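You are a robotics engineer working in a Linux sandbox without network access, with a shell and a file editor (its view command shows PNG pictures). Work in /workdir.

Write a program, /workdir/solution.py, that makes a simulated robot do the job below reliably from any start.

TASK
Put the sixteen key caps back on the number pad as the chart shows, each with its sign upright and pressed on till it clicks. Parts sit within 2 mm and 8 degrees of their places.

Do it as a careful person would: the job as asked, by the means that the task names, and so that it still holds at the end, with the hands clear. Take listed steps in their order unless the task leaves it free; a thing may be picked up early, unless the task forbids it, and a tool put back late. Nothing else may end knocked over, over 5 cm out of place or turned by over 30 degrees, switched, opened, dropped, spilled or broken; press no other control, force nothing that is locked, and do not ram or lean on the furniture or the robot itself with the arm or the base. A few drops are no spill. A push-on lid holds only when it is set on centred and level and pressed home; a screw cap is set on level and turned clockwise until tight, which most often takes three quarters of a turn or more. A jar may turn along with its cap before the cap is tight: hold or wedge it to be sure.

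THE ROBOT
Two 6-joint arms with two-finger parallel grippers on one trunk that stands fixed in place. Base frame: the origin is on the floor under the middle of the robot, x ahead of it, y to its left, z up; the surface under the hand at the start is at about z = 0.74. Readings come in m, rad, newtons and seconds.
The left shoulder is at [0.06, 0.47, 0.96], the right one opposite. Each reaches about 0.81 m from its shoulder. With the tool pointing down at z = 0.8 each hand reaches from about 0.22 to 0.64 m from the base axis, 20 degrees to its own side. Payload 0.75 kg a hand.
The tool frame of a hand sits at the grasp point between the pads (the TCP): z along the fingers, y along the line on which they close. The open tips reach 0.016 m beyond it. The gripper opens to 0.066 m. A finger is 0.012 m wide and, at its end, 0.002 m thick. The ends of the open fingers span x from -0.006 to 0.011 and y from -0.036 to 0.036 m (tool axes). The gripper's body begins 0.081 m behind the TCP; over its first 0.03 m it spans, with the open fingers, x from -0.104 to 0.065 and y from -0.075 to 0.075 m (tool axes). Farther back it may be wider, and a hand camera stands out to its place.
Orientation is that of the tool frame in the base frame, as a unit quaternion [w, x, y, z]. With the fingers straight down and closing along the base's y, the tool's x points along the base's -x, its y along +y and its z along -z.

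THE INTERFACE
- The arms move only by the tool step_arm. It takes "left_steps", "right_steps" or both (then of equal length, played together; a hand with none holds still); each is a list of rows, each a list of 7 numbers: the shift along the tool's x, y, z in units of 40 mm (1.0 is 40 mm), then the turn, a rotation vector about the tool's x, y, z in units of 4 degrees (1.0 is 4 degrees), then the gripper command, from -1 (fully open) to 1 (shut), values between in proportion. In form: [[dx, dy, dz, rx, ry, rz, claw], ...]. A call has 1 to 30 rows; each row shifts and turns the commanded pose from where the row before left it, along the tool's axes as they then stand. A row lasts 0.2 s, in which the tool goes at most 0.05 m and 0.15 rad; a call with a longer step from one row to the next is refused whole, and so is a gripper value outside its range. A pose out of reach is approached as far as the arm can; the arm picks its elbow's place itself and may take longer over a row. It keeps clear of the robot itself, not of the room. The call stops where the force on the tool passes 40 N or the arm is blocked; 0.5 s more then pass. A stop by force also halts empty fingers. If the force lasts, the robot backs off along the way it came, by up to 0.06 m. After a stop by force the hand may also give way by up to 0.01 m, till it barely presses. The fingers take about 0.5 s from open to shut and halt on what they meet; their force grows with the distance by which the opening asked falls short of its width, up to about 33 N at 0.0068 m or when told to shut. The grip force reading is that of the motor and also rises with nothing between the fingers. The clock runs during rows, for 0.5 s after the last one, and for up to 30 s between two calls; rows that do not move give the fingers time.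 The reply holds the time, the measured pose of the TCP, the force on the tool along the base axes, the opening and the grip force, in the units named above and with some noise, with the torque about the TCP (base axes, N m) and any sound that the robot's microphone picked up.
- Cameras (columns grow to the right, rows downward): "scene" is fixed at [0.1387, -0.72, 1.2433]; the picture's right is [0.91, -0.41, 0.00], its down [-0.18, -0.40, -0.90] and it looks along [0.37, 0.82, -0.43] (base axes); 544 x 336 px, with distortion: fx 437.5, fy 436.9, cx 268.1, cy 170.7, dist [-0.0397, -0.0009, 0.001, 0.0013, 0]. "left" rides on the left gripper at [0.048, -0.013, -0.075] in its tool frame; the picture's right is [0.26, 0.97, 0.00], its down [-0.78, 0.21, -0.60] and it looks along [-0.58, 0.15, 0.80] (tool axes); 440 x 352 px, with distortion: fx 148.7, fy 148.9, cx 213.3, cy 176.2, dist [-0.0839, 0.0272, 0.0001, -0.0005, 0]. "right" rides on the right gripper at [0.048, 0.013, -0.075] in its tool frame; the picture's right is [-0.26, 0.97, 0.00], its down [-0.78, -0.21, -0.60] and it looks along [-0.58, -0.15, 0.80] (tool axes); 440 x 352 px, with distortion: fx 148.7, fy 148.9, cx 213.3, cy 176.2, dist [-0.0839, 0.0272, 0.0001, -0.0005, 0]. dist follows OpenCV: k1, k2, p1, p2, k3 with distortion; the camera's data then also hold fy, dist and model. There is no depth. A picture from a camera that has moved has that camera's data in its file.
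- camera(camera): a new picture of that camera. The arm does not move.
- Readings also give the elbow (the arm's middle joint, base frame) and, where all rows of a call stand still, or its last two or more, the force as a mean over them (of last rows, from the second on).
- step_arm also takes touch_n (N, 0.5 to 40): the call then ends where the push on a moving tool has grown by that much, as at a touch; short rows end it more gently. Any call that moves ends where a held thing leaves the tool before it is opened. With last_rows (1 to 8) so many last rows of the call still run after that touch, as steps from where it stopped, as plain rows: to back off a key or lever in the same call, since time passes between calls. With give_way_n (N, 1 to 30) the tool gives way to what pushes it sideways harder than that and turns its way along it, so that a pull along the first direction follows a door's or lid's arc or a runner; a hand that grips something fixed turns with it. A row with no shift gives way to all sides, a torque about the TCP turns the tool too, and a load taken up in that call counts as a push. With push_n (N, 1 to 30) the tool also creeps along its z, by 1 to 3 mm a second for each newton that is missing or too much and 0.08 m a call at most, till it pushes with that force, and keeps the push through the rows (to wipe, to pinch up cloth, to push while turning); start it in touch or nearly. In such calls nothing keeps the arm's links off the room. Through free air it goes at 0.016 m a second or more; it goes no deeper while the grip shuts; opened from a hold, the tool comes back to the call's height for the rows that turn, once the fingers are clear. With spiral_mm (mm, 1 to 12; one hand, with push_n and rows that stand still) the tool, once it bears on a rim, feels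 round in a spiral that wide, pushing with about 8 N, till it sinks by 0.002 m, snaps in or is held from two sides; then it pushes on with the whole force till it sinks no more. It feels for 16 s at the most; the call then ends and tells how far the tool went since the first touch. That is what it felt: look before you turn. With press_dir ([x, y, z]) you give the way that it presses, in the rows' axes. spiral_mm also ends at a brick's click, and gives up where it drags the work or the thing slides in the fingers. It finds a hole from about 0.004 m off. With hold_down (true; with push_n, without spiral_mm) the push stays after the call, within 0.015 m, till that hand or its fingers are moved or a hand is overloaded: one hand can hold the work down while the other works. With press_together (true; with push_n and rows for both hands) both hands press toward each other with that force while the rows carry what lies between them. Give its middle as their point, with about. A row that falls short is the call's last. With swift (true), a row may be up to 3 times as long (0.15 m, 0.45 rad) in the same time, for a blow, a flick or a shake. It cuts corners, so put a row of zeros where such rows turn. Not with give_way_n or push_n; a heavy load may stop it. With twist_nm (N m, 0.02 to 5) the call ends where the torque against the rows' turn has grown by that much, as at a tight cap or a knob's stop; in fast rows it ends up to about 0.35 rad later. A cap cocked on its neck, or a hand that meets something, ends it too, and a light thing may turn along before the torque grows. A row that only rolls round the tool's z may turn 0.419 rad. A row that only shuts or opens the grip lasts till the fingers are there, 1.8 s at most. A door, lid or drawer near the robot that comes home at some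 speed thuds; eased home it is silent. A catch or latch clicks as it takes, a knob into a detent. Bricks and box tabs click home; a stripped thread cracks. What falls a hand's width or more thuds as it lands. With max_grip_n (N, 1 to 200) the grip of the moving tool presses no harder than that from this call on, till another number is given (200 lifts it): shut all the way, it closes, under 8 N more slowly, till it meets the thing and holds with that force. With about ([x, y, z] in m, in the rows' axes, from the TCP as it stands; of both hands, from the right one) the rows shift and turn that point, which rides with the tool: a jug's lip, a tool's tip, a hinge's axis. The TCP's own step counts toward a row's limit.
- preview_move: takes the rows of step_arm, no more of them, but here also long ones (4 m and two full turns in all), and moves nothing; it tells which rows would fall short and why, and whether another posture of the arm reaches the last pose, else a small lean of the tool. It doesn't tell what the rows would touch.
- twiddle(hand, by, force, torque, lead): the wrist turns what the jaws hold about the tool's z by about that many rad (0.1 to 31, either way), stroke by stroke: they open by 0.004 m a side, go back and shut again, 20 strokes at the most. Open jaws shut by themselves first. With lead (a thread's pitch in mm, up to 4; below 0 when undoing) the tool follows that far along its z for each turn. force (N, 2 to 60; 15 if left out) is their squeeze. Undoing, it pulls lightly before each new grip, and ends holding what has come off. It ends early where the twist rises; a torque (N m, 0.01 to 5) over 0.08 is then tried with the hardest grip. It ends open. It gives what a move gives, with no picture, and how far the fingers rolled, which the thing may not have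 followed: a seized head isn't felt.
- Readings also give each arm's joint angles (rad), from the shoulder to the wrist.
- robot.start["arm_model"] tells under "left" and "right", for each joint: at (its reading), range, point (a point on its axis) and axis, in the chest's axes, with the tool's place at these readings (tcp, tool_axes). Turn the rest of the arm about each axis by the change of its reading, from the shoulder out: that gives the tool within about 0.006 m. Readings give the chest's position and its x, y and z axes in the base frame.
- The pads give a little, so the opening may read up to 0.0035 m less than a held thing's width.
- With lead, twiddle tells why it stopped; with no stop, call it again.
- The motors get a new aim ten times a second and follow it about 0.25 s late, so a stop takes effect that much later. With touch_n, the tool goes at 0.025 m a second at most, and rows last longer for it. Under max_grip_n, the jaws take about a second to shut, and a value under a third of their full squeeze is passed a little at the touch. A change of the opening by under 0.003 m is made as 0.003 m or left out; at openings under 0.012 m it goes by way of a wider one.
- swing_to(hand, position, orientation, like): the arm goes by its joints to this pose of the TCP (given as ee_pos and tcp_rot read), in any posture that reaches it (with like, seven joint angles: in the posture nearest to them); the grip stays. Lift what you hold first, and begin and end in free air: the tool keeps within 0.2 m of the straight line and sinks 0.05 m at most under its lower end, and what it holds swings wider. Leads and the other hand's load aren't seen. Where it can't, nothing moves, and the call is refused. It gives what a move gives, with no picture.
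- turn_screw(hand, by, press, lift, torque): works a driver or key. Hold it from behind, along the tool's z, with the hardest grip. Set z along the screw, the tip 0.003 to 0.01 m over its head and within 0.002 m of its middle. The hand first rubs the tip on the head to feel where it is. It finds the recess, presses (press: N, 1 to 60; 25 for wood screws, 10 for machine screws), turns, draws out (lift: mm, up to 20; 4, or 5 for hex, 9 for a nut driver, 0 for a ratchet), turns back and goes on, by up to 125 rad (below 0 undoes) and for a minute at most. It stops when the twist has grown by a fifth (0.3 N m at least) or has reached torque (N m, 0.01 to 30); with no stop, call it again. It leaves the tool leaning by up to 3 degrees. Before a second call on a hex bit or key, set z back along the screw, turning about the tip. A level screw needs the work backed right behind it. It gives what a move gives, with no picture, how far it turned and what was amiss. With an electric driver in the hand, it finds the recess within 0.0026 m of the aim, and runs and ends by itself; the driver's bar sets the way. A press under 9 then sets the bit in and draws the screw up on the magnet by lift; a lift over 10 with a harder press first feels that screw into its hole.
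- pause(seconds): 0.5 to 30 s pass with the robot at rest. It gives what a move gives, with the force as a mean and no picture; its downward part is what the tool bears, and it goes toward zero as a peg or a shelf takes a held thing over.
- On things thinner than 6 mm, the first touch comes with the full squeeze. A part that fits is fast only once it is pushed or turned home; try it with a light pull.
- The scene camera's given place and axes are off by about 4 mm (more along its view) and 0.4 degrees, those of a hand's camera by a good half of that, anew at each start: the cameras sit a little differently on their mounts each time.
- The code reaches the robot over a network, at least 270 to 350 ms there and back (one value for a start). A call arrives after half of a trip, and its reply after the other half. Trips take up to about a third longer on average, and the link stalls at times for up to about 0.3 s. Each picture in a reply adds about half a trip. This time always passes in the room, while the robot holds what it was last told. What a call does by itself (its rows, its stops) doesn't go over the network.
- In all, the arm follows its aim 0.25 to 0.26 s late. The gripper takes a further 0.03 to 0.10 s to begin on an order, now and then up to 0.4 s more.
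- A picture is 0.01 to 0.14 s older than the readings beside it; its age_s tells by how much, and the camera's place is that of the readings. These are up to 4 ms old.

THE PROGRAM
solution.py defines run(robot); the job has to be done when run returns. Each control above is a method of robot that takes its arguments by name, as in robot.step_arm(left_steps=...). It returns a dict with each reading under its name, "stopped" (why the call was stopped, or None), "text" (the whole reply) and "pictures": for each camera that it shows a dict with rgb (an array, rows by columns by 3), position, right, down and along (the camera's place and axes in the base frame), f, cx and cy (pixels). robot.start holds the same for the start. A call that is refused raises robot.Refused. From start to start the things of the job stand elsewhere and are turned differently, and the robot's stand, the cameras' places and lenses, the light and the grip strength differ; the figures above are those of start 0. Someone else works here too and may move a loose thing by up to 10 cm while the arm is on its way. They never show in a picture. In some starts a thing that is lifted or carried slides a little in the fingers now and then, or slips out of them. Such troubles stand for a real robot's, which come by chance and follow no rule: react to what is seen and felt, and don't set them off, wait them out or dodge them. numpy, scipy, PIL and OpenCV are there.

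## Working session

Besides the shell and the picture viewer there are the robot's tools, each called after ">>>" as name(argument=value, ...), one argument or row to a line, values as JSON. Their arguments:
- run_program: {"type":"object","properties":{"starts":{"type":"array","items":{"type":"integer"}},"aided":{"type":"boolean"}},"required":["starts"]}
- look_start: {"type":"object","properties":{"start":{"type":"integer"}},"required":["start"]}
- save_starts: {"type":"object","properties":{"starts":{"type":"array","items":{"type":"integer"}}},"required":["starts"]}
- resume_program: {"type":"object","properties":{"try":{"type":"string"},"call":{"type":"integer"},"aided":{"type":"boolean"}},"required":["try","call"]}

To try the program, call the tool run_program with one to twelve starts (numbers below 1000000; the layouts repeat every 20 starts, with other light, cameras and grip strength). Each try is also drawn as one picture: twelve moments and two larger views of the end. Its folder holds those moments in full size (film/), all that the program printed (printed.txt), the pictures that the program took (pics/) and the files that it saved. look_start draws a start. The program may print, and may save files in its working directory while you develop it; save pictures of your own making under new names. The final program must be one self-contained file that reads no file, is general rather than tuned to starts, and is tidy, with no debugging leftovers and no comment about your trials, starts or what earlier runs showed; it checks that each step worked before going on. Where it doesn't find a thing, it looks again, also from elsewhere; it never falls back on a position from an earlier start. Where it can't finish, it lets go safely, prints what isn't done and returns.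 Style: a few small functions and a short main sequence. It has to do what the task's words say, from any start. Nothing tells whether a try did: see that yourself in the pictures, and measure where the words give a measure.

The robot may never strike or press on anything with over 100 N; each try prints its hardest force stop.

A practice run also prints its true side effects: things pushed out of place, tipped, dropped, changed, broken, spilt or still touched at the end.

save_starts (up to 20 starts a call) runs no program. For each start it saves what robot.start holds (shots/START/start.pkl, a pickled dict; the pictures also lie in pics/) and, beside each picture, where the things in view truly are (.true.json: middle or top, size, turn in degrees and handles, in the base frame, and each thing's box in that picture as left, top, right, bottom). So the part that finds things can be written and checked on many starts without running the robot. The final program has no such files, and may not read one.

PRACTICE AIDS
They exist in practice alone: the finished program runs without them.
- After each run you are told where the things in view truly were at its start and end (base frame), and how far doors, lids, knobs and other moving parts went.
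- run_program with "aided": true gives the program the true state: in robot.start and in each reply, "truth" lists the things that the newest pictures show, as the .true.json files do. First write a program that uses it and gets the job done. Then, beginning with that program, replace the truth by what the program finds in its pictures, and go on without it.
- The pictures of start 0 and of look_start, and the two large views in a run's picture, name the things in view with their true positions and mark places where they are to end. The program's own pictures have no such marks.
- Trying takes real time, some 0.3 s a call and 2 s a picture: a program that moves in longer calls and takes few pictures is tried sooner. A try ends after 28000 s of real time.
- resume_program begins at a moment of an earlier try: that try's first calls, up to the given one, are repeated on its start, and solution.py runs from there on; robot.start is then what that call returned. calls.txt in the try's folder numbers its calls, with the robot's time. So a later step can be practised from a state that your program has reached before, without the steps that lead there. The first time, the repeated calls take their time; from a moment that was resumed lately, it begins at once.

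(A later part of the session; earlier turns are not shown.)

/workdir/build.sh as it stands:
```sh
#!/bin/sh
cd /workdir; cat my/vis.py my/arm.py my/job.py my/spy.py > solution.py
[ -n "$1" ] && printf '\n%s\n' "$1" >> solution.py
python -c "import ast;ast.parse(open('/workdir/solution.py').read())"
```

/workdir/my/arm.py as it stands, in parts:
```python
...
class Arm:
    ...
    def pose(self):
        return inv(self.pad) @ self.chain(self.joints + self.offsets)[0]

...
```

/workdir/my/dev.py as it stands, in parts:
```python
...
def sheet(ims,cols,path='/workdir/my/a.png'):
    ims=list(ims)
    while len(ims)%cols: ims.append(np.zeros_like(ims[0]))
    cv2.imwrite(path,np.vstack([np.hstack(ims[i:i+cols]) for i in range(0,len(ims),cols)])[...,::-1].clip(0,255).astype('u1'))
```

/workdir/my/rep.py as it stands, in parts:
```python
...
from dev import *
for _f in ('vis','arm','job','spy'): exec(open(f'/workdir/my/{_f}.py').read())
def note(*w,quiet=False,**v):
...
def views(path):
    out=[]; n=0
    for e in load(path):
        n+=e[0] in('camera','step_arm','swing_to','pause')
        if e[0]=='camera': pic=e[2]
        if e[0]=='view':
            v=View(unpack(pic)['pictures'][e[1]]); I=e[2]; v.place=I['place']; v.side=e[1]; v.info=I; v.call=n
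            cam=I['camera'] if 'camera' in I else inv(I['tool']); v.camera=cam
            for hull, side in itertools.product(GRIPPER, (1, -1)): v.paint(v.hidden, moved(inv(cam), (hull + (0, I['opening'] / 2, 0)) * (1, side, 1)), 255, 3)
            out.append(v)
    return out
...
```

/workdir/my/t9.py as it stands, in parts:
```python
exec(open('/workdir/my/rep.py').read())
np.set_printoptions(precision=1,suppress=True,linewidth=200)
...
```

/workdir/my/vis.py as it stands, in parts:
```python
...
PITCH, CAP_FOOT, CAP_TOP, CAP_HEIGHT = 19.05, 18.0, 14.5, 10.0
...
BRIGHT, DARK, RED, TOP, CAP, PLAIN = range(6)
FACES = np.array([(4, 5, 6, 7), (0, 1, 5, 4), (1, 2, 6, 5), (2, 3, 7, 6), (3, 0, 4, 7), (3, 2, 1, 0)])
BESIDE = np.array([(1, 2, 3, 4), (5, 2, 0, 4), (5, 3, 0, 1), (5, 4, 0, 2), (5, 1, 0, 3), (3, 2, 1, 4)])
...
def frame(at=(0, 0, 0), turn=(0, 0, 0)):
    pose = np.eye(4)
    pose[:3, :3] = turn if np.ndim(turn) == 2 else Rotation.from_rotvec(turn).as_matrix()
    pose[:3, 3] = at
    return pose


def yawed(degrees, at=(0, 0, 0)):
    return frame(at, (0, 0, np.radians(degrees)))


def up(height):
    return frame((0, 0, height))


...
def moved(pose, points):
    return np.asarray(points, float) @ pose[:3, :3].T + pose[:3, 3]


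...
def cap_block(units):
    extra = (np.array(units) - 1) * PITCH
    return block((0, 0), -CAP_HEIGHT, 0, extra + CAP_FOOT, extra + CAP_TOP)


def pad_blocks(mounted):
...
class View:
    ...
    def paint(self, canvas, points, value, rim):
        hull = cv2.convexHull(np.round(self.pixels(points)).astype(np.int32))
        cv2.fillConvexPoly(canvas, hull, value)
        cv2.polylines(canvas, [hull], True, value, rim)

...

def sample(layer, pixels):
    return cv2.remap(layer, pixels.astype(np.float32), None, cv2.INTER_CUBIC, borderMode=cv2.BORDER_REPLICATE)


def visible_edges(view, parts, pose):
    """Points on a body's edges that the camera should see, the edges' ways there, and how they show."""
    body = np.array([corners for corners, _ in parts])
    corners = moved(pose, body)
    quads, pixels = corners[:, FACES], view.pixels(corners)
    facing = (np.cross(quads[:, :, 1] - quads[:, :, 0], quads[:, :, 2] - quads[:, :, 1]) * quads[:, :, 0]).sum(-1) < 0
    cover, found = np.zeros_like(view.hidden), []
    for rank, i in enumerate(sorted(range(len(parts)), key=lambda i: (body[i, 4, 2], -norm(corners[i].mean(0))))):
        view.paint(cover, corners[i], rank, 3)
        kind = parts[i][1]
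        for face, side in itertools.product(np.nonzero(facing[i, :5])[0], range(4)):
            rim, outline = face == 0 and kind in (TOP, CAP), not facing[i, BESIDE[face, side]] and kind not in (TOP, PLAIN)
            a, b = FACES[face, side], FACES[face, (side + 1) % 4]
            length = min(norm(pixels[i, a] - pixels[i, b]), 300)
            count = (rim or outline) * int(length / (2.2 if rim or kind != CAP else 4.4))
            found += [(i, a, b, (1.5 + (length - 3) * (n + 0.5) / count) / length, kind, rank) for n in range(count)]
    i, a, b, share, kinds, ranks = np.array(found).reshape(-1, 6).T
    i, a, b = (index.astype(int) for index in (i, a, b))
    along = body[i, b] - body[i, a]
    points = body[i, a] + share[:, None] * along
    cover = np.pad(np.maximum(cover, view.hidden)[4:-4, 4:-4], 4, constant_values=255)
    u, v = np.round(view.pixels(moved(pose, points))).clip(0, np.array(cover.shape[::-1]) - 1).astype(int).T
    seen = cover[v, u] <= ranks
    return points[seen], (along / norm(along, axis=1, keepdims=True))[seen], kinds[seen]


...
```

View /workdir/my/a.png

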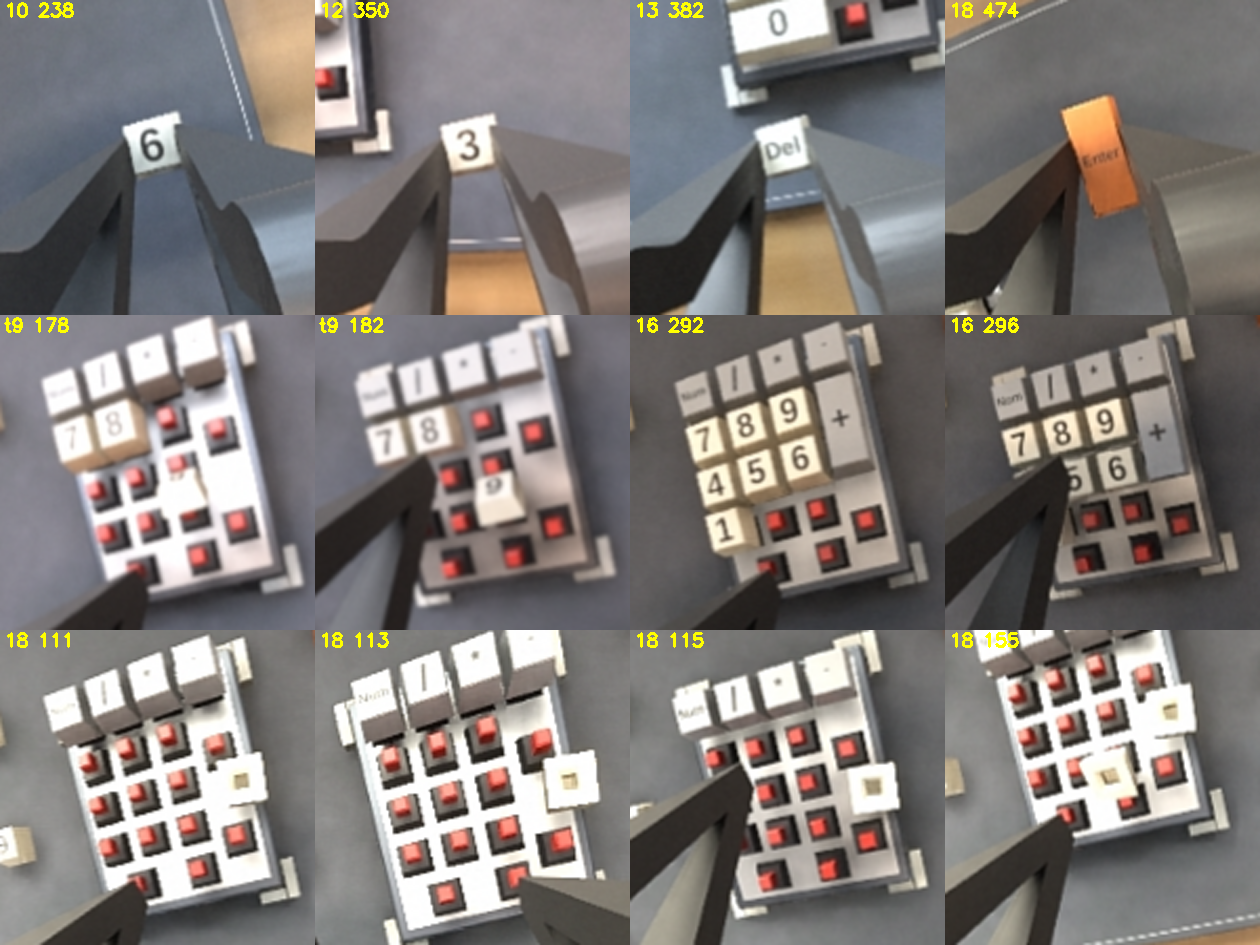

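```bash
cd /workdir/my && cat > stray.py <<'E'


# ---------------------------------------------------------------- a cap that lies askew

def misfit(view, parts):
    """Compare a picture with the known parts. Gives, for each pixel: its log colour, how far that is from
    the expected one, and the height of what it should show."""
    body = np.array([corners for corners, _ in parts])
    corners = moved(inv(view.place), body)
    labels, heights = np.zeros((2, *view.hidden.shape), np.float32)
    for i, facing in painting_order(body, corners):
        for face in np.nonzero(facing)[0]:
            view.paint(labels, corners[i, FACES[face]], int(6 * (parts[i][1] if parts[i][1] in (DARK, RED) else 6 + i) + face), 1)
            view.paint(heights, corners[i, FACES[face]], body[i, FACES[face], 2].mean(), 1)
    labels[view.hidden > 0], heights[view.hidden > 0] = -1, 999
    colours = np.log(cv2.GaussianBlur(view.rgb, (0, 0), 0.6) + 15)
    expected = np.zeros_like(colours)
    for label in np.unique(labels):
        expected[labels == label] = np.median(colours[labels == label], axis=0)
    excess = np.where(labels[..., None] < 0, 0, colours - expected)
    expected += (cv2.medianBlur((excess * 100 + 128).clip(0, 255).astype(np.uint8), 55) - 128.0) / 100
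    expected = cv2.GaussianBlur(expected, (0, 0), 0.8)
    beyond = colours - np.clip(colours, cv2.erode(expected, None), cv2.dilate(expected, None))
    return np.dstack([colours, abs(beyond).max(-1).clip(0, FAR), heights])


FAR, NS, GRAV = 0.5, 5, 1.0


class Fitter:
    """Rates poses of a cap by how much better they explain some pictures than the known parts alone."""

    def __init__(self, views, parts, units):
        self.clues = [(view, misfit(view, parts)) for view in views]
        quads = (cap_block(units) + (0, 0, CAP_HEIGHT / 2))[FACES]
        shares = (np.arange(NS) + 0.5) / NS
        rows = quads[:, None, :2] + shares[:, None, None] * (quads[:, None, :1:-1] - quads[:, None, :2])
        self.points = (rows[:, :, :1] + shares[:, None] * (rows[:, :, 1:] - rows[:, :, :1])).reshape(6, -1, 3)
        self.areas = np.cross(quads[:, 2] - quads[:, 0], quads[:, 3] - quads[:, 1]) / 2
        self.hull = np.vstack([*self.points, *quads[[0, 5]]])
        self.relief = np.zeros((800, 800), np.float32)
        for corners, _ in sorted(parts, key=lambda part: part[0][4, 2]):
            cv2.fillConvexPoly(self.relief, np.round(corners[4:, 1::-1] + 400).astype(np.int32), corners[4, 2])

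    def rate(self, states):
        """Each state is x, y, a height over what the cap rests on, and a rotation vector. Gives ratings and middles."""
        turns = Rotation.from_rotvec(states[:, 3:]).as_matrix().transpose(0, 2, 1)
        hull = self.hull @ turns + states[:, None, :3] * (1, 1, 0)
        ground = self.relief[tuple(np.round(hull[..., :2] + 400).astype(int).clip(0, 799).transpose(2, 0, 1))]
        middles = np.c_[states[:, :2], (ground - hull[..., 2]).max(1) + states[:, 2]]
        points = (self.points.reshape(-1, 3) @ turns + middles[:, None]).astype(np.float32)
        rating = 0
        for view, clue in self.clues:
            seen = sample(clue, view.pixels(moved(inv(view.place), points))).reshape(len(states), 6, -1, 5)
            sight = view.place[:3, 3] - middles
            areas = (self.areas @ turns @ (sight / norm(sight, axis=1, keepdims=True))[..., None]).clip(0)
            weights = areas * (points[..., 2].reshape(len(states), 6, -1) > seen[..., 4] - 2) / NS ** 2
            mean = (weights[..., None] * seen[..., :3]).sum(2) / (weights.sum(2)[..., None] + 1e-9)
            rating += (weights * (seen[..., 3] - abs(seen[..., :3] - mean[:, :, None]).max(-1).clip(0, FAR))).sum((1, 2))
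        return rating / len(self.clues) - GRAV * (middles[:, 2] * 0.3 + abs(states[:, 2])), middles

    def search(self, centre, reach):
        """The best pose near a place, and its rating."""
        rng = np.random.default_rng(0)
        states = np.c_[centre + rng.uniform(-reach, reach, (6000, 2)), np.zeros(6000), Rotation.random(6000, rng).as_rotvec()]
        ratings = self.rate(states)[0]
        states = states[np.argsort(-ratings)[:24]]
        for scale in np.geomspace(1, 0.08, 16):
            tried = np.repeat(states, 40, axis=0)
            steps = rng.normal(size=tried.shape) * (3, 3, 1.5, 0.5, 0.5, 0.5) * scale * rng.uniform(0, 1, (len(tried), 1))
            steps[::40] = 0
            tried = np.c_[tried[:, :3] + steps[:, :3], (Rotation.from_rotvec(steps[:, 3:]) * Rotation.from_rotvec(tried[:, 3:])).as_rotvec()]
            ratings, middles = self.rate(tried)
            best = ratings.reshape(-1, 40).argmax(1) + np.arange(0, len(tried), 40)
            states = tried[best]
        self.all = [(ratings[b], frame(middles[b], tried[b, 3:])) for b in best[np.argsort(-ratings[best])]]
        best = ratings.argmax()
        return frame(middles[best], tried[best, 3:]) @ up(CAP_HEIGHT / 2), ratings[best]
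E
python - <<'E'
v=open('/workdir/my/vis.py').read()
old=v[v.index('def visible_edges'):v.index("        kind = parts[i][1]")]
new='''def painting_order(body, corners):
    """Blocks from low and far to high and near, each with the faces that the camera sees; corners are in its frame."""
    quads = corners[:, FACES]
    facing = (np.cross(quads[:, :, 1] - quads[:, :, 0], quads[:, :, 2] - quads[:, :, 1]) * quads[:, :, 0]).sum(-1) < 0
    return [(i, facing[i]) for i in np.lexsort((-norm(corners.mean(1), axis=1), body[:, 4, 2]))]


def visible_edges(view, parts, pose):
    """Points on a body's edges that the camera should see, the edges' ways there, and how they show."""
    body = np.array([corners for corners, _ in parts])
    corners = moved(pose, body)
    pixels, cover, found = view.pixels(corners), np.zeros_like(view.hidden), []
    for rank, (i, facing) in enumerate(painting_order(body, corners)):
        view.paint(cover, corners[i], rank, 3)
'''
v=v.replace(old,new).replace("np.nonzero(facing[i, :5])","np.nonzero(facing[:5])").replace("not facing[i, BESIDE[face, side]]","not facing[BESIDE[face, side]]")
v=v.replace('''def sample(layer, pixels):
    return cv2.remap(layer, pixels.astype(np.float32), None, cv2.INTER_CUBIC, borderMode=cv2.BORDER_REPLICATE)''','''def sample(layer, pixels, how=cv2.INTER_CUBIC):
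    return cv2.remap(layer, pixels.astype(np.float32), None, how, borderMode=cv2.BORDER_REPLICATE)''')
open('/workdir/my/vis.py','w').write(v)
s=open('/workdir/my/stray.py').read().replace("points))).reshape(len(states), 6, -1, 5)","points)), cv2.INTER_LINEAR).reshape(len(states), 6, -1, 5)")
open('/workdir/my/stray.py','w').write(s)
r=open('/workdir/my/rep.py').read().replace("('vis','arm','job','spy')","('vis','stray','arm','job','spy')").replace("if e[0]=='camera': pic=e[2]","if e[0]=='camera': pic=e[2]").replace("v.call=n","v.call=n; v.truth=pic.get('truth',[])")
open('/workdir/my/rep.py','w').write(r)
E
sed -i 's#my/vis.py my/arm.py#my/vis.py my/stray.py my/arm.py#' ../build.sh
cat > t20.py <<'E'
from rep import *
import time
CASES=[('015_start9',177,186,(0,0)),('015_start16',291,300,(0,0)),('015_start18',110,119,(0,0)),('015_start18',154,163,(-30,0)),('015_start15',236,245,(70,-60)),('014_start8',270,282,(30,-40)),('014_start6',76,84,(-80,20))]
def show(v,pose,units,clue):
    c=v.pixels(moved(inv(v.place),[pose[:3,3]]))[0]; Z=3.4; S=60
    out=[]
    for im in (v.rgb,np.dstack([clue[...,3]*500]*3)):
        im=cv2.resize(cv2.getRectSubPix(im.astype(np.float32),(S,S),tuple(map(float,c))),None,fx=Z,fy=Z,interpolation=cv2.INTER_CUBIC).clip(0,255).astype(np.uint8)
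        out.append(im)
    p=(v.pixels(moved(inv(v.place)@pose,cap_block(units)))-c+S/2)*Z
    for f,col in ((5,(0,120,255)),(0,(0,255,0))): cv2.polylines(out[1],[np.round(p[FACES[f]]).astype(np.int32)],True,col,1)
    return out
ims=[]
for run,a,b,centre in CASES:
    V=[v for v in views('../runs/'+run) if a<=v.call<=b][:4]
    T=[(np.array(t['centre'])*1000-(520,-50,748),t) for v in V for t in v.truth]
    flat={tuple(np.round(p[:2]/4)):(p,t) for p,t in T if t['tilt']<3 and p[2]<7}
    parts=pad_blocks(V[0].info['mounted'])+[(moved(yawed(t['yaw']+90,(p[0]-1,p[1]-1,10)),cap_block((1,1) if t['size'][0]==t['size'][1] else (1,2) if t['size'][0]>t['size'][1] else (2,1))),CAP) for p,t in flat.values()]
    t0=time.time(); F=Fitter(V,parts,(1,1)); pose,r=F.search(centre,70)
    mid=(pose@up(-5))[:3,3]; p,t=min(T,key=lambda x:norm(x[0]-mid))
    print(run,len(V),'r %.1f'%r,mid,'tilt %.0f'%np.degrees(np.arccos(pose[2,2])),'true',p,t['tilt'],'%.1fs'%(time.time()-t0),[(round(r),round(np.degrees(np.arccos(P[2,2]))),round(norm(P[:3,3]-mid))) for r,P in F.all[1:24:2]])
    for v,clue in F.clues[:3]: ims+=show(v,pose,(1,1),clue)
sheet(ims,6)
E
python t20.py
```

```text
015_start9 4 r 44.5 [-58.04  -1.65   6.69] tilt 106 true [-10.  -8.  24.] 54 6.6s [(44, 104, 4), (43, 104, 4), (43, 107, 4), (42, 113, 9), (41, 103, 11), (40, 78, 8), (40, 104, 13), (39, 49, 7), (38, 37, 5), (35, 79, 10), (31, 102, 90), (28, 42, 92)]
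015_start16 4 r 55.7 [-58.12   2.35   7.53] tilt 104 true [-18.  30.  26.] 0 6.1s [(56, 103, 3), (55, 104, 3), (55, 100, 3), (54, 104, 6), (53, 103, 5), (53, 105, 6), (53, 103, 6), (53, 104, 8), (52, 30, 6), (50, 59, 4), (49, 45, 9), (49, 117, 9)]
015_start18 4 r 62.4 [-58.24   7.68   6.46] tilt 105 true [ -8. -35.  18.] 180 6.3s [(61, 104, 3), (61, 104, 5), (61, 104, 3), (60, 103, 4), (60, 104, 7), (59, 83, 7), (59, 83, 7), (59, 80, 4), (55, 119, 3), (52, 99, 13), (50, 110, 14), (42, 105, 19)]
015_start18 4 r 63.4 [-58.01   9.93   9.32] tilt 104 true [-26.  -7.  27.] 141 5.9s [(63, 104, 2), (63, 104, 1), (62, 104, 6), (61, 81, 5), (60, 80, 3), (58, 81, 9), (58, 82, 9), (56, 45, 7), (54, 44, 7), (53, 77, 3), (51, 62, 3), (51, 65, 5)]
015_start15 4 r 32.5 [100.54 -79.02   6.81] tilt 98 true [101. -79.   8.] 99 5.8s [(30, 61, 11), (24, 101, 92), (24, 104, 97), (23, 105, 89), (22, 105, 83), (22, 105, 83), (22, 20, 95), (22, 104, 84), (21, 68, 95), (21, 104, 99), (21, 67, 96), (18, 153, 11)]
014_start8 4 r 42.9 [ 36.11 -62.47   5.6 ] tilt 7 true [ 38. -61.   8.] 99 5.6s [(43, 11, 0), (37, 82, 4), (35, 146, 2), (29, 106, 12), (28, 15, 15), (27, 21, 10), (25, 110, 18), (24, 153, 11), (24, 66, 18), (24, 157, 15), (22, 149, 16), (20, 140, 21)]
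014_start6 4 r 43.1 [-84.95  23.76  10.32] tilt 36 true [-83.  25.   8.] 99 5.6s [(30, 125, 38), (30, 123, 40), (29, 89, 35), (29, 88, 33), (28, 98, 34), (27, 53, 33), (25, 2, 66), (23, 88, 49), (23, 27, 54), (22, 102, 73), (22, 146, 73), (20, 158, 66)]
```

View /workdir/my/a.png

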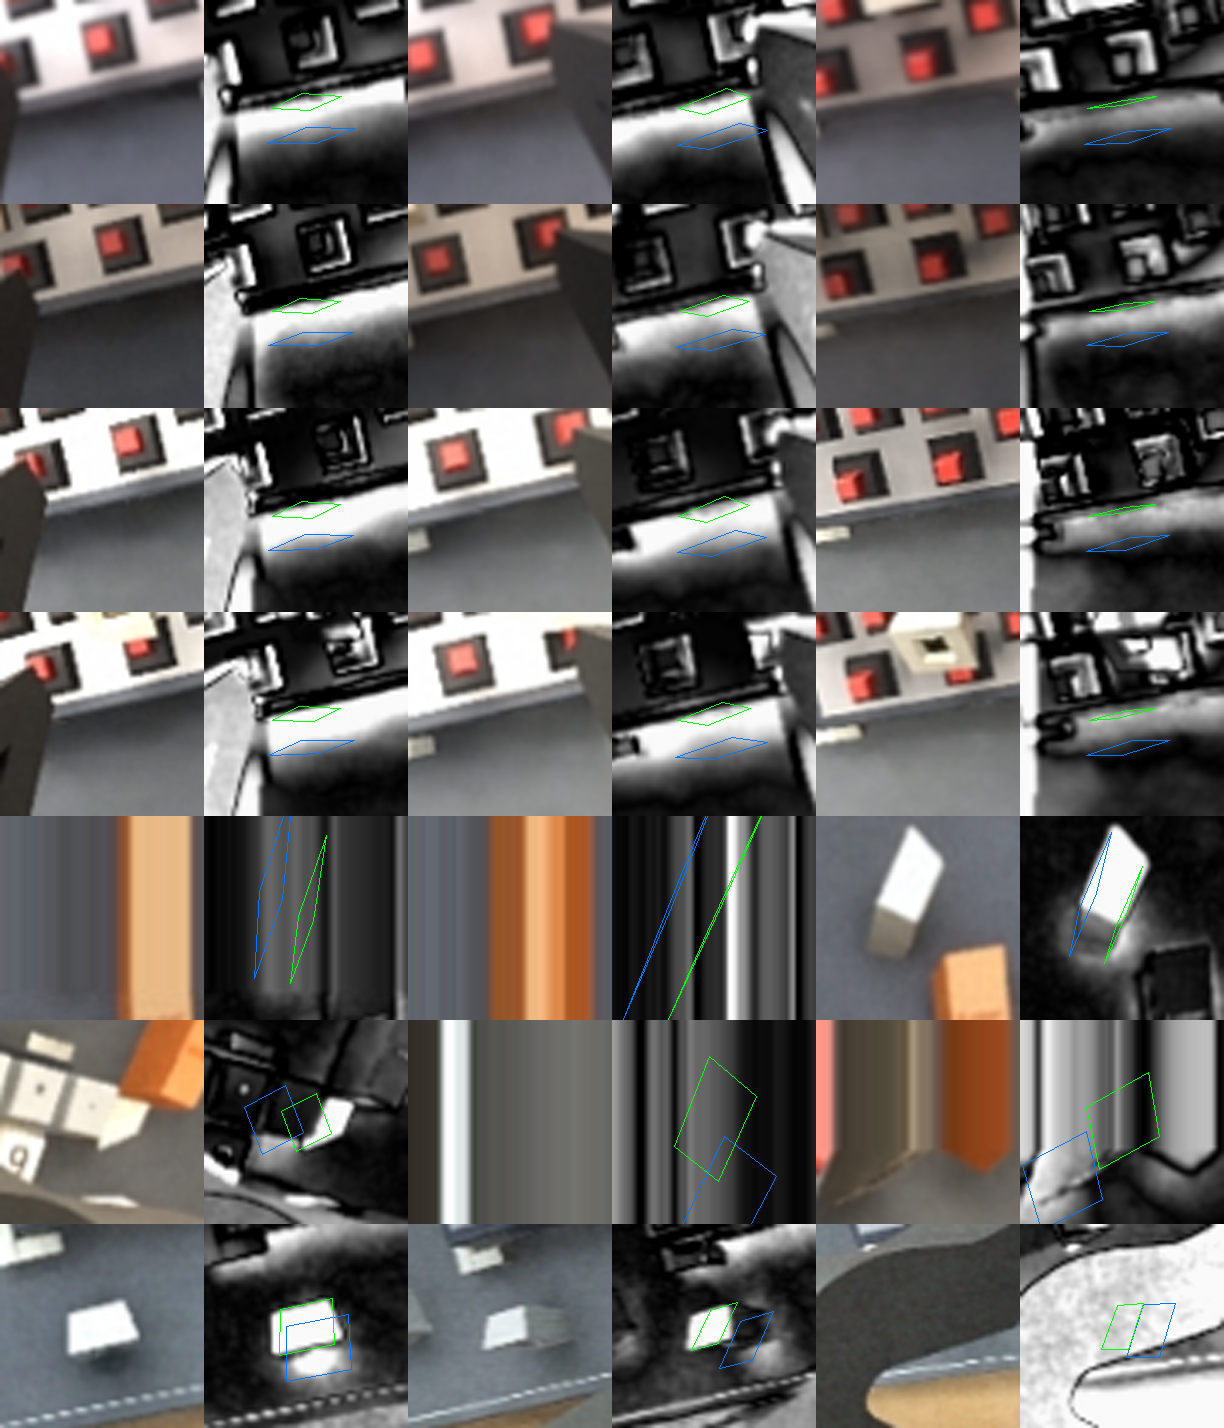

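```bash
cd /workdir && cat build.sh && wc -l my/*.py && cat my/vis.py
```

```text
#!/bin/sh
cd /workdir; cat my/vis.py my/stray.py my/arm.py my/job.py my/spy.py > solution.py
[ -n "$1" ] && printf '\n%s\n' "$1" >> solution.py
python -c "import ast;ast.parse(open('/workdir/solution.py').read())"
   254 my/arm.py
    24 my/base0.py
    69 my/calib1.py
    32 my/calib2.py
    39 my/calib3.py
    41 my/calib4.py
    30 my/calib5.py
    13 my/crops.py
    27 my/dev.py
    84 my/exp1.py
    25 my/exp2.py
    43 my/exp3.py
    79 my/fitdev.py
    16 my/geo.py
     5 my/gos.py
     6 my/heard.py
   336 my/job.py
    36 my/kf.py
    34 my/kin.py
    11 my/multi.py
     5 my/pads.py
    16 my/plot.py
    24 my/presses.py
    25 my/rep.py
    13 my/replay.py
    10 my/shots.py
    20 my/shuttle.py
    17 my/slips.py
    70 my/spy.py
    78 my/stray.py
    24 my/sysid.py
    25 my/t1.py
    12 my/t10.py
     9 my/t11.py
    15 my/t12.py
    17 my/t13.py
    25 my/t14.py
    19 my/t15.py
    10 my/t16.py
     8 my/t17.py
    13 my/t18.py
    15 my/t19.py
    15 my/t2.py
    23 my/t20.py
    16 my/t3.py
    15 my/t4.py
    28 my/t5.py
    43 my/t6.py
    22 my/t7.py
     9 my/t8.py
    15 my/t9.py
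    17 my/tilts.py
   338 my/vis.py
  2215 total
"""Puts the loose key caps back on the number pad.

Lengths are in mm. Poses are 4 x 4 matrices in the pad's frame: the origin on the mat under the pad's middle,
x toward the Num row, z up. A cap's own frame lies in the middle of its top, with x the way its sign stands.
"""
import functools
import itertools

import cv2
import numpy as np
from numpy.linalg import inv, norm
from scipy.optimize import linear_sum_assignment
from scipy.spatial.transform import Rotation

# The chart: each key's row and column, the keys of double length, and the signs as strokes in tenths of a mm.
CHART = {'Num': (0, 0), '/': (0, 1), '*': (0, 2), '-': (0, 3), '7': (1, 0), '8': (1, 1), '9': (1, 2),
         '+': (1.5, 3), '4': (2, 0), '5': (2, 1), '6': (2, 2), '1': (3, 0), '2': (3, 1), '3': (3, 2),
         'Enter': (3.5, 3), '0': (4, 0.5), 'Del': (4, 2)}
UNITS = {key: (1, 1) for key in CHART} | {'+': (2, 1), 'Enter': (2, 1), '0': (1, 2)}
SIGNS = {
    '/': '-10,-46 9,49',
    '*': '0,17 0,32|-15,20 0,17 15,20|-10,2 0,17 10,2',
    '-': '-7,5 6,5',
    '+': '-35,5 31,4|-2,-30 -2,39',
    '1': '-23,29 3,39 3,-36|-25,-42 28,-41',
    '2': '-27,26 -15,41 9,42 23,28 16,8 -12,-16 -28,-37 28,-39',
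    '3': '-29,23 -12,38 10,38 23,24 12,3 -9,-4|9,-8 22,-15 23,-35 3,-44 -19,-40 -29,-24',
    '4': '32,-21 -36,-18 13,47 15,-46',
    '5': '25,42 -22,41 -25,2 3,9 21,1 24,-27 8,-41 -15,-40 -30,-26',
    '6': '24,32 5,44 -17,36 -26,7 -20,-30 -1,-41 20,-33 25,-7 12,8 -7,6 -19,-1',
    '7': '-31,40 27,39 0,-8 -11,-48',
    '8': '-12,9 -26,17 -23,36 0,44 21,33 19,14 5,4 -22,-4 -29,-30 -4,-43 21,-34 23,-12 9,-2',
    '9': '-26,-27 -6,-40 14,-33 25,-6 20,34 1,45 -22,37 -25,8 -11,-4 7,-3 20,5',
    '0': '-4,47 -22,34 -26,-2 -20,-31 -1,-39 16,-31 23,1 19,33 4,46',
    'Del': '-48,22 -49,-18 -21,-18 -10,3 -22,21 -49,21|24,-6 30,2 13,11 0,-5 12,-18 26,-19|48,29 47,-22',
    'Enter': '-58,0 55,0'}

# Sizes of the parts.
PITCH, CAP_FOOT, CAP_TOP, CAP_HEIGHT = 19.05, 18.0, 14.5, 10.0
PLATE, HOUSING, STEM, SEATED = 12.5, 17.0, 23.1, 29.8
CASE, HOLDER = np.array([103.3, 84.4]), np.array([118.0, 99.0])

# How a block's edges show in a picture: its outline in one of three ways, its top's rim, both, or not at all.
BRIGHT, DARK, RED, TOP, CAP, PLAIN = range(6)
FACES = np.array([(4, 5, 6, 7), (0, 1, 5, 4), (1, 2, 6, 5), (2, 3, 7, 6), (3, 0, 4, 7), (3, 2, 1, 0)])
BESIDE = np.array([(1, 2, 3, 4), (5, 2, 0, 4), (5, 3, 0, 1), (5, 4, 0, 2), (5, 1, 0, 3), (3, 2, 1, 4)])

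# In the tool frame: the fingertips' lowest corner, and hulls round one half of the shut gripper.
TIP = np.array([-1.1, 0, 16])
GRIPPER = [np.array(hull, float) for hull in (
    [(9, 0, 16), (-1, 0, 16), (9, 2, 16), (-1, 2, 16), (20, 0, -35), (20, 22, -35), (-30, 0, -40), (-30, 28, -40)],
    [(24, 0, -45), (24, 26, -45), (20, 0, -35), (20, 22, -35), (25, 0, -60), (25, 40, -60), (-30, 40, -60), (-30, 0, -60)],
    [(-30, 0, -40), (-30, 28, -40), (-30, 60, -75), (-60, 60, -75), (-60, -33, -75), (-40, -33, -75), (20, 40, -75)])]


# ---------------------------------------------------------------- geometry

def frame(at=(0, 0, 0), turn=(0, 0, 0)):
    pose = np.eye(4)
    pose[:3, :3] = turn if np.ndim(turn) == 2 else Rotation.from_rotvec(turn).as_matrix()
    pose[:3, 3] = at
    return pose


def yawed(degrees, at=(0, 0, 0)):
    return frame(at, (0, 0, np.radians(degrees)))


def up(height):
    return frame((0, 0, height))


def twist(pose):
    return np.r_[pose[:3, 3], Rotation.from_matrix(pose[:3, :3]).as_rotvec()]


def gap(goal, pose):
    return np.r_[(goal - pose)[:3, 3], twist(goal @ inv(pose))[3:]]


def between(start, goal, share):
    step = gap(goal, start) * share
    return frame(start[:3, 3] + step[:3], frame(turn=step[3:])[:3, :3] @ start[:3, :3])


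def moved(pose, points):
    return np.asarray(points, float) @ pose[:3, :3].T + pose[:3, 3]


def leaning(at, lean, yaw=0):
    """Hand pose with the fingertips' lowest corner at a point, leaning forward, the camera on the far side."""
    turn = Rotation.from_euler('xyz', (180, -lean, yaw), degrees=True).as_matrix()
    return frame(np.array(at, float) - turn @ TIP, turn)


def seat(key, height=SEATED):
    row, column = CHART[key]
    return frame(((2 - row) * PITCH, (1.5 - column) * PITCH, height))


def block(at, low, high, foot, top=None):
    square = np.array([(1, 1), (-1, 1), (-1, -1), (1, -1)]) / 2
    return np.vstack([np.c_[square * size + at, [z] * 4] for size, z in ((foot, low), (foot if top is None else top, high))])


def cap_block(units):
    extra = (np.array(units) - 1) * PITCH
    return block((0, 0), -CAP_HEIGHT, 0, extra + CAP_FOOT, extra + CAP_TOP)


def pad_blocks(mounted):
    parts = [(block((0, 0), 0, PLATE - 0.1, CASE), PLAIN), (block((0, 0), PLATE - 0.1, PLATE, CASE - 8), BRIGHT)]
    for corner, size in itertools.product(((1, 1), (-1, 1), (-1, -1), (1, -1)), ((5, 17.6), (17.6, 5))):
        parts.append((block((HOLDER - size) / 2 * corner, 0, 4.9, size), BRIGHT))
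    for key in CHART:
        at = seat(key)[:2, 3]
        if key in mounted:
            parts.append((moved(seat(key), cap_block(UNITS[key])), TOP))
        else:
            parts += [(block(at, PLATE, HOUSING, 14.1, 11.3), DARK), (block(at, HOUSING, STEM, 5, 5.9), RED)]
    return parts


def finger_blocks(opening):
    return [(np.vstack([block((1.95, side * (opening / 2 + 7.8)), -12, 0, (25.3, 10.55))[:4],
                        block((3.85, side * (opening / 2 + 0.93)), 0, 16, (9.85, 1.86))[4:]]), DARK) for side in (1, -1)]


# ---------------------------------------------------------------- pictures

class View:
    """A hand camera's picture; place is the camera's pose, and hidden marks what the gripper covers."""

    def __init__(self, picture):
        self.rgb = picture['rgb'].astype(np.float32)
        self.lens = np.array([[picture['f'], 0, picture['cx']], [0, picture['fy'], picture['cy']], [0, 0, 1]])
        self.dist = np.array(picture['dist'], float)
        axes = Rotation.from_matrix(np.array([picture[name] for name in ('right', 'down', 'along')]).T)
        self.place = frame(np.array(picture['position']) * 1000, axes.as_matrix())
        r, g, _ = cv2.split(self.rgb)
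        self.layers = {BRIGHT: g, DARK: -g, RED: r - g, TOP: np.maximum(r, g), CAP: np.maximum(r, g)}
        self.hidden = np.zeros(r.shape, np.uint8)

    def pixels(self, points):
        x, y = np.moveaxis(points[..., :2] / np.maximum(points[..., 2:], 5), -1, 0)
        k1, k2, p1, p2, _ = self.dist
        r2 = np.minimum(x * x + y * y, 9)
        gain = 1 + k1 * r2 + k2 * r2 * r2
        bent = np.stack([x * gain + 2 * p1 * x * y + p2 * (r2 + 2 * x * x), y * gain + 2 * p2 * x * y + p1 * (r2 + 2 * y * y)], -1)
        return bent * self.lens.diagonal()[:2] + self.lens[:2, 2]

    def on_level(self, pixels, height):
        flat = cv2.undistortPointsIter(pixels.reshape(-1, 1, 2), self.lens, self.dist, None, None, (3, 30, 1e-6))[:, 0]
        rays = np.c_[flat, np.ones(len(flat))] @ self.place[:3, :3].T
        return self.place[:3, 3] + rays * ((height - self.place[2, 3]) / np.minimum(rays[:, 2], -1e-3))[:, None]

    def paint(self, canvas, points, value, rim):
        hull = cv2.convexHull(np.round(self.pixels(points)).astype(np.int32))
        cv2.fillConvexPoly(canvas, hull, value)
        cv2.polylines(canvas, [hull], True, value, rim)

    def patch(self, pose, span):
        """The picture resampled on a square in a pose's xy plane (x up, y to the left), and where that is in sight."""
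        x, y = np.meshgrid(span[::-1], span[::-1], indexing='ij')
        points = moved(inv(self.place) @ pose, np.stack([x, y, 0 * x], -1))
        pixels = self.pixels(points).astype(np.float32)
        hidden = cv2.remap(self.hidden, pixels, None, cv2.INTER_NEAREST, borderValue=255)
        return sample(self.rgb, pixels), (hidden == 0) & (norm(points[..., :2], axis=-1) < 1.5 * points[..., 2])


def sample(layer, pixels, how=cv2.INTER_CUBIC):
    return cv2.remap(layer, pixels.astype(np.float32), None, how, borderMode=cv2.BORDER_REPLICATE)


def painting_order(body, corners):
    """Blocks from low and far to high and near, each with the faces that the camera sees; corners are in its frame."""
    quads = corners[:, FACES]
    facing = (np.cross(quads[:, :, 1] - quads[:, :, 0], quads[:, :, 2] - quads[:, :, 1]) * quads[:, :, 0]).sum(-1) < 0
    return [(i, facing[i]) for i in np.lexsort((-norm(corners.mean(1), axis=1), body[:, 4, 2]))]


def visible_edges(view, parts, pose):
    """Points on a body's edges that the camera should see, the edges' ways there, and how they show."""
    body = np.array([corners for corners, _ in parts])
    corners = moved(pose, body)
    pixels, cover, found = view.pixels(corners), np.zeros_like(view.hidden), []
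    for rank, (i, facing) in enumerate(painting_order(body, corners)):
        view.paint(cover, corners[i], rank, 3)
        kind = parts[i][1]
        for face, side in itertools.product(np.nonzero(facing[:5])[0], range(4)):
            rim, outline = face == 0 and kind in (TOP, CAP), not facing[BESIDE[face, side]] and kind not in (TOP, PLAIN)
            a, b = FACES[face, side], FACES[face, (side + 1) % 4]
            length = min(norm(pixels[i, a] - pixels[i, b]), 300)
            count = (rim or outline) * int(length / (2.2 if rim or kind != CAP else 4.4))
            found += [(i, a, b, (1.5 + (length - 3) * (n + 0.5) / count) / length, kind, rank) for n in range(count)]
    i, a, b, share, kinds, ranks = np.array(found).reshape(-1, 6).T
    i, a, b = (index.astype(int) for index in (i, a, b))
    along = body[i, b] - body[i, a]
    points = body[i, a] + share[:, None] * along
    cover = np.pad(np.maximum(cover, view.hidden)[4:-4, 4:-4], 4, constant_values=255)
    u, v = np.round(view.pixels(moved(pose, points))).clip(0, np.array(cover.shape[::-1]) - 1).astype(int).T
    seen = cover[v, u] <= ranks
    return points[seen], (along / norm(along, axis=1, keepdims=True))[seen], kinds[seen]


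def inward(view, pose, points, along):
    at = view.pixels(moved(pose, points))
    way = view.pixels(moved(pose, points + 0.1 * along)) - at
    return at, way[:, ::-1] * (1, -1) / norm(way, axis=1, keepdims=True)


def slopes(view, kinds, at, normal, offsets):
    where = at[:, None] + offsets
    out = np.zeros(where.shape[:2])
    for kind in np.unique(kinds):
        own = kinds == kind
        half = 0.6 * normal[own, None]
        out[own] = sample(view.layers[kind], where[own] + half) - sample(view.layers[kind], where[own] - half)
    return out


def nearest_edges(view, kinds, at, normal, reach):
    steps = np.arange(-reach - 0.5, reach + 0.51, 0.25)
    slope = slopes(view, kinds, at, normal, steps[:, None] * normal[:, None])
    peak = (slope[:, 1:-1] >= slope[:, 2:]) & (slope[:, 1:-1] > slope[:, :-2])
    merit = peak * slope[:, 1:-1] * np.exp(-0.5 * (steps[1:-1] / reach) ** 2)
    best = merit.argmax(1) + 1
    before, top, after = (slope[np.arange(len(at)), best + k] for k in (-1, 0, 1))
    offset = steps[best] + 0.125 * (after - before) / np.maximum(2 * top - before - after, 1e-3)
    return np.clip(offset, -reach - 1, reach + 1), np.clip(merit.max(1) / 30 - 0.15, 0, 1)


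def track(view, parts, guess, spread, search=4, least=10):
    """Fit a body's pose to the picture's edges; spread is how far the guess may be off.

    Gives the pose, the share of the edges that fit, and the pose's covariance.
    """
    start = inv(view.place) @ guess
    pose, bloom = start.copy(), 0.0
    nudges = [frame(nudge[:3], nudge[3:]) for nudge in np.eye(6) * 1e-3]
    stiff = 1 / np.r_[spread, 0.3] ** 2
    for reach in (None, 2.5, 2, 1.5, 1.2):
        points, along, kinds = visible_edges(view, parts, pose)
        if len(points) < least:
            return guess, 0.0, None
        at, normal = inward(view, pose, points, along)
        if reach is None:
            grid = np.mgrid[-search:search + 1, -search:search + 1].reshape(2, -1).T
            merit = np.tanh(slopes(view, kinds, at, normal, grid) / 60).clip(-0.2).sum(0)
            pose[:2, 3] += grid[merit.argmax()] * np.median(moved(pose, points)[:, 2]) / view.lens[0, 0]
            continue
        offset, trust = nearest_edges(view, kinds, at, normal, reach)
        rates = np.array([((view.pixels(moved(pose @ nudge, points)) - at) * normal).sum(1) * 1e3 for nudge in nudges] + [np.ones(len(at))])
        drift, step = np.r_[twist(inv(start) @ pose), 0], np.r_[np.zeros(6), bloom]
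        for _ in range(6):
            weight = trust / (1 + ((offset - step @ rates) / (0.3 * reach)) ** 2) / 0.36
            doubt = inv(rates * weight @ rates.T + np.diag(stiff))
            step = doubt @ (rates @ (weight * offset) - stiff * drift)
        pose, bloom = pose @ frame(step[:3], step[3:6]), step[6]
    track.last = (kinds, at, normal, offset - step @ rates, trust, bloom)  #dev
    return view.place @ pose, float(np.mean((abs(offset - step @ rates) < 0.7) & (trust > 0.1))), doubt[:6, :6]


def find_pad(view, table):
    """Rough pose of the bare pad, from the pattern of its red stems."""
    r, g, b = cv2.split(view.rgb)
    red = cv2.GaussianBlur(r - g - abs(g - b), (0, 0), 1.2)
    red -= cv2.GaussianBlur(red, (0, 0), 4).clip(0)
    _, _, stats, spots = cv2.connectedComponentsWithStats((red > 0.3 * np.sort(red.ravel())[-40]).astype(np.uint8))
    spots = spots[(stats[:, 4] >= 4) & (stats[:, 4] < 250)][:80]
    if len(spots) < 13:
        return None
    seen = view.on_level(spots, table + STEM)[:, :2] @ (1, 1j)
    anchor = seen[(abs(seen[:, None] - seen) < 40).sum(1).argmax()]
    stems = np.array([seat(key, STEM - 1)[:3, 3] for key in SIGNS])
    pattern = stems[:, :2] @ (1, 1j)
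    turns = np.outer(np.exp(1j * np.radians(np.arange(0, 360, 4))), np.arange(0.8, 1.25, 0.05)).ravel()
    misses = abs((anchor + turns[:, None, None] * (pattern - pattern[:, None])).reshape(-1, len(stems), 1) - seen)
    best = misses[np.exp(-(misses.min(2) / 4) ** 2).sum(1).argmax()]
    hit = best.min(1) < 5
    if hit.sum() < 13:
        return None
    _, turn, at = cv2.solvePnP(stems[hit], spots[best.argmin(1)[hit]], view.lens, view.dist, flags=cv2.SOLVEPNP_SQPNP)
    return view.place @ frame(at.ravel(), turn.ravel())


def bright_spots(view):
    """Rough poses and units of the cap-sized bright spots on the mat."""
    span = np.arange(-150, 151)
    image, seen = view.patch(frame((*view.place[:2, 3], 0.7 * CAP_HEIGHT)), span)
    seen[[0, -1]] = seen[:, [0, -1]] = False
    light = image.max(-1).clip(0, 255).astype(np.uint8)
    ground = np.median(light[seen])
    light[~seen] = ground
    bright = (light > 1.3 * np.maximum(cv2.medianBlur(light, 61), 0.8 * ground)).astype(np.uint8)
    cv2.drawContours(bright, cv2.findContours(bright, cv2.RETR_EXTERNAL, cv2.CHAIN_APPROX_SIMPLE)[0], -1, 1, -1)
    bright = cv2.morphologyEx(bright, cv2.MORPH_OPEN, cv2.getStructuringElement(cv2.MORPH_ELLIPSE, (9, 9)))
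    count, labels, stats, middles = cv2.connectedComponentsWithStats(bright)
    smooth = cv2.GaussianBlur(light.astype(np.float32), (0, 0), 0.8)
    slope = cv2.Scharr(smooth, -1, 0, 1) + 1j * cv2.Scharr(smooth, -1, 1, 0)
    for label in range(1, count):
        own = (labels == label).astype(np.uint8)
        rim = cv2.morphologyEx(own, cv2.MORPH_GRADIENT, np.ones((5, 5))) > 0
        at = view.place[:2, 3] + span[-1] - middles[label][::-1]
        if 130 < stats[label, 4] < 1200 and seen[rim].all() and (abs(at) > CASE / 2 + 5).any():
            turn = np.angle((slope[rim] ** 4 / (abs(slope[rim]) + 1) ** 3).sum()) / 4
            sizes = np.ptp((np.argwhere(own) @ (1, 1j) * np.exp(-1j * turn)).view(float).reshape(-1, 2), axis=0)
            yield frame((*at, CAP_HEIGHT), (0, 0, turn)), (1, 1) if sizes.max() < 31 else (2, 1) if sizes[0] > sizes[1] else (1, 2)


def standard(images):
    """Square images as unit vectors, less their mean and their slope."""
    side = images.shape[-1]
    plane = np.linalg.qr(np.c_[np.ones(side * side), np.mgrid[:side, :side].reshape(2, -1).T])[0]
    flat = images.reshape(*images.shape[:-2], -1)
    flat = flat - flat @ plane @ plane.T
    return flat / (norm(flat, axis=-1, keepdims=True) + 1e-9)


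@functools.cache
def sign_images(key):
    """A key's sign in its four quarter turns, each from sharp to blurred."""
    span = np.arange(-17, 18) / 3
    lines = [[complex(*map(int, point.split(','))) / 10 for point in line.split()] for line in SIGNS[key].split('|')]
    dots = np.concatenate([np.linspace(a, b, round(abs(b - a) * 8), endpoint=False) for line in lines for a, b in zip(line, line[1:])])
    far = abs((span - 1j * span[:, None])[..., None] - dots)
    drawn = [np.exp(-0.5 * (far / blur) ** 2).sum(-1) for blur in (0.55, 0.8, 1.05)]
    return standard(np.array([[np.rot90(image, quarter) for image in drawn] for quarter in range(4)]))


def read_sign(view, pose, units):
    """How well a cap's top shows each key's sign (rows) in each quarter turn (columns), up to 1; None if it is hidden."""
    image, seen = view.patch(pose, np.arange(-19, 20) / 3)
    if seen.mean() < 0.95:
        return None
    shifted = standard(np.lib.stride_tricks.sliding_window_view(-image[..., 1], (35, 35))).reshape(25, -1)
    fitting = [[UNITS[key] == units[::(-1) ** quarter] for quarter in range(4)] for key in SIGNS]
    return np.where(fitting, [(sign_images(key) @ shifted.T).max((1, 2)) for key in SIGNS], -1)
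```

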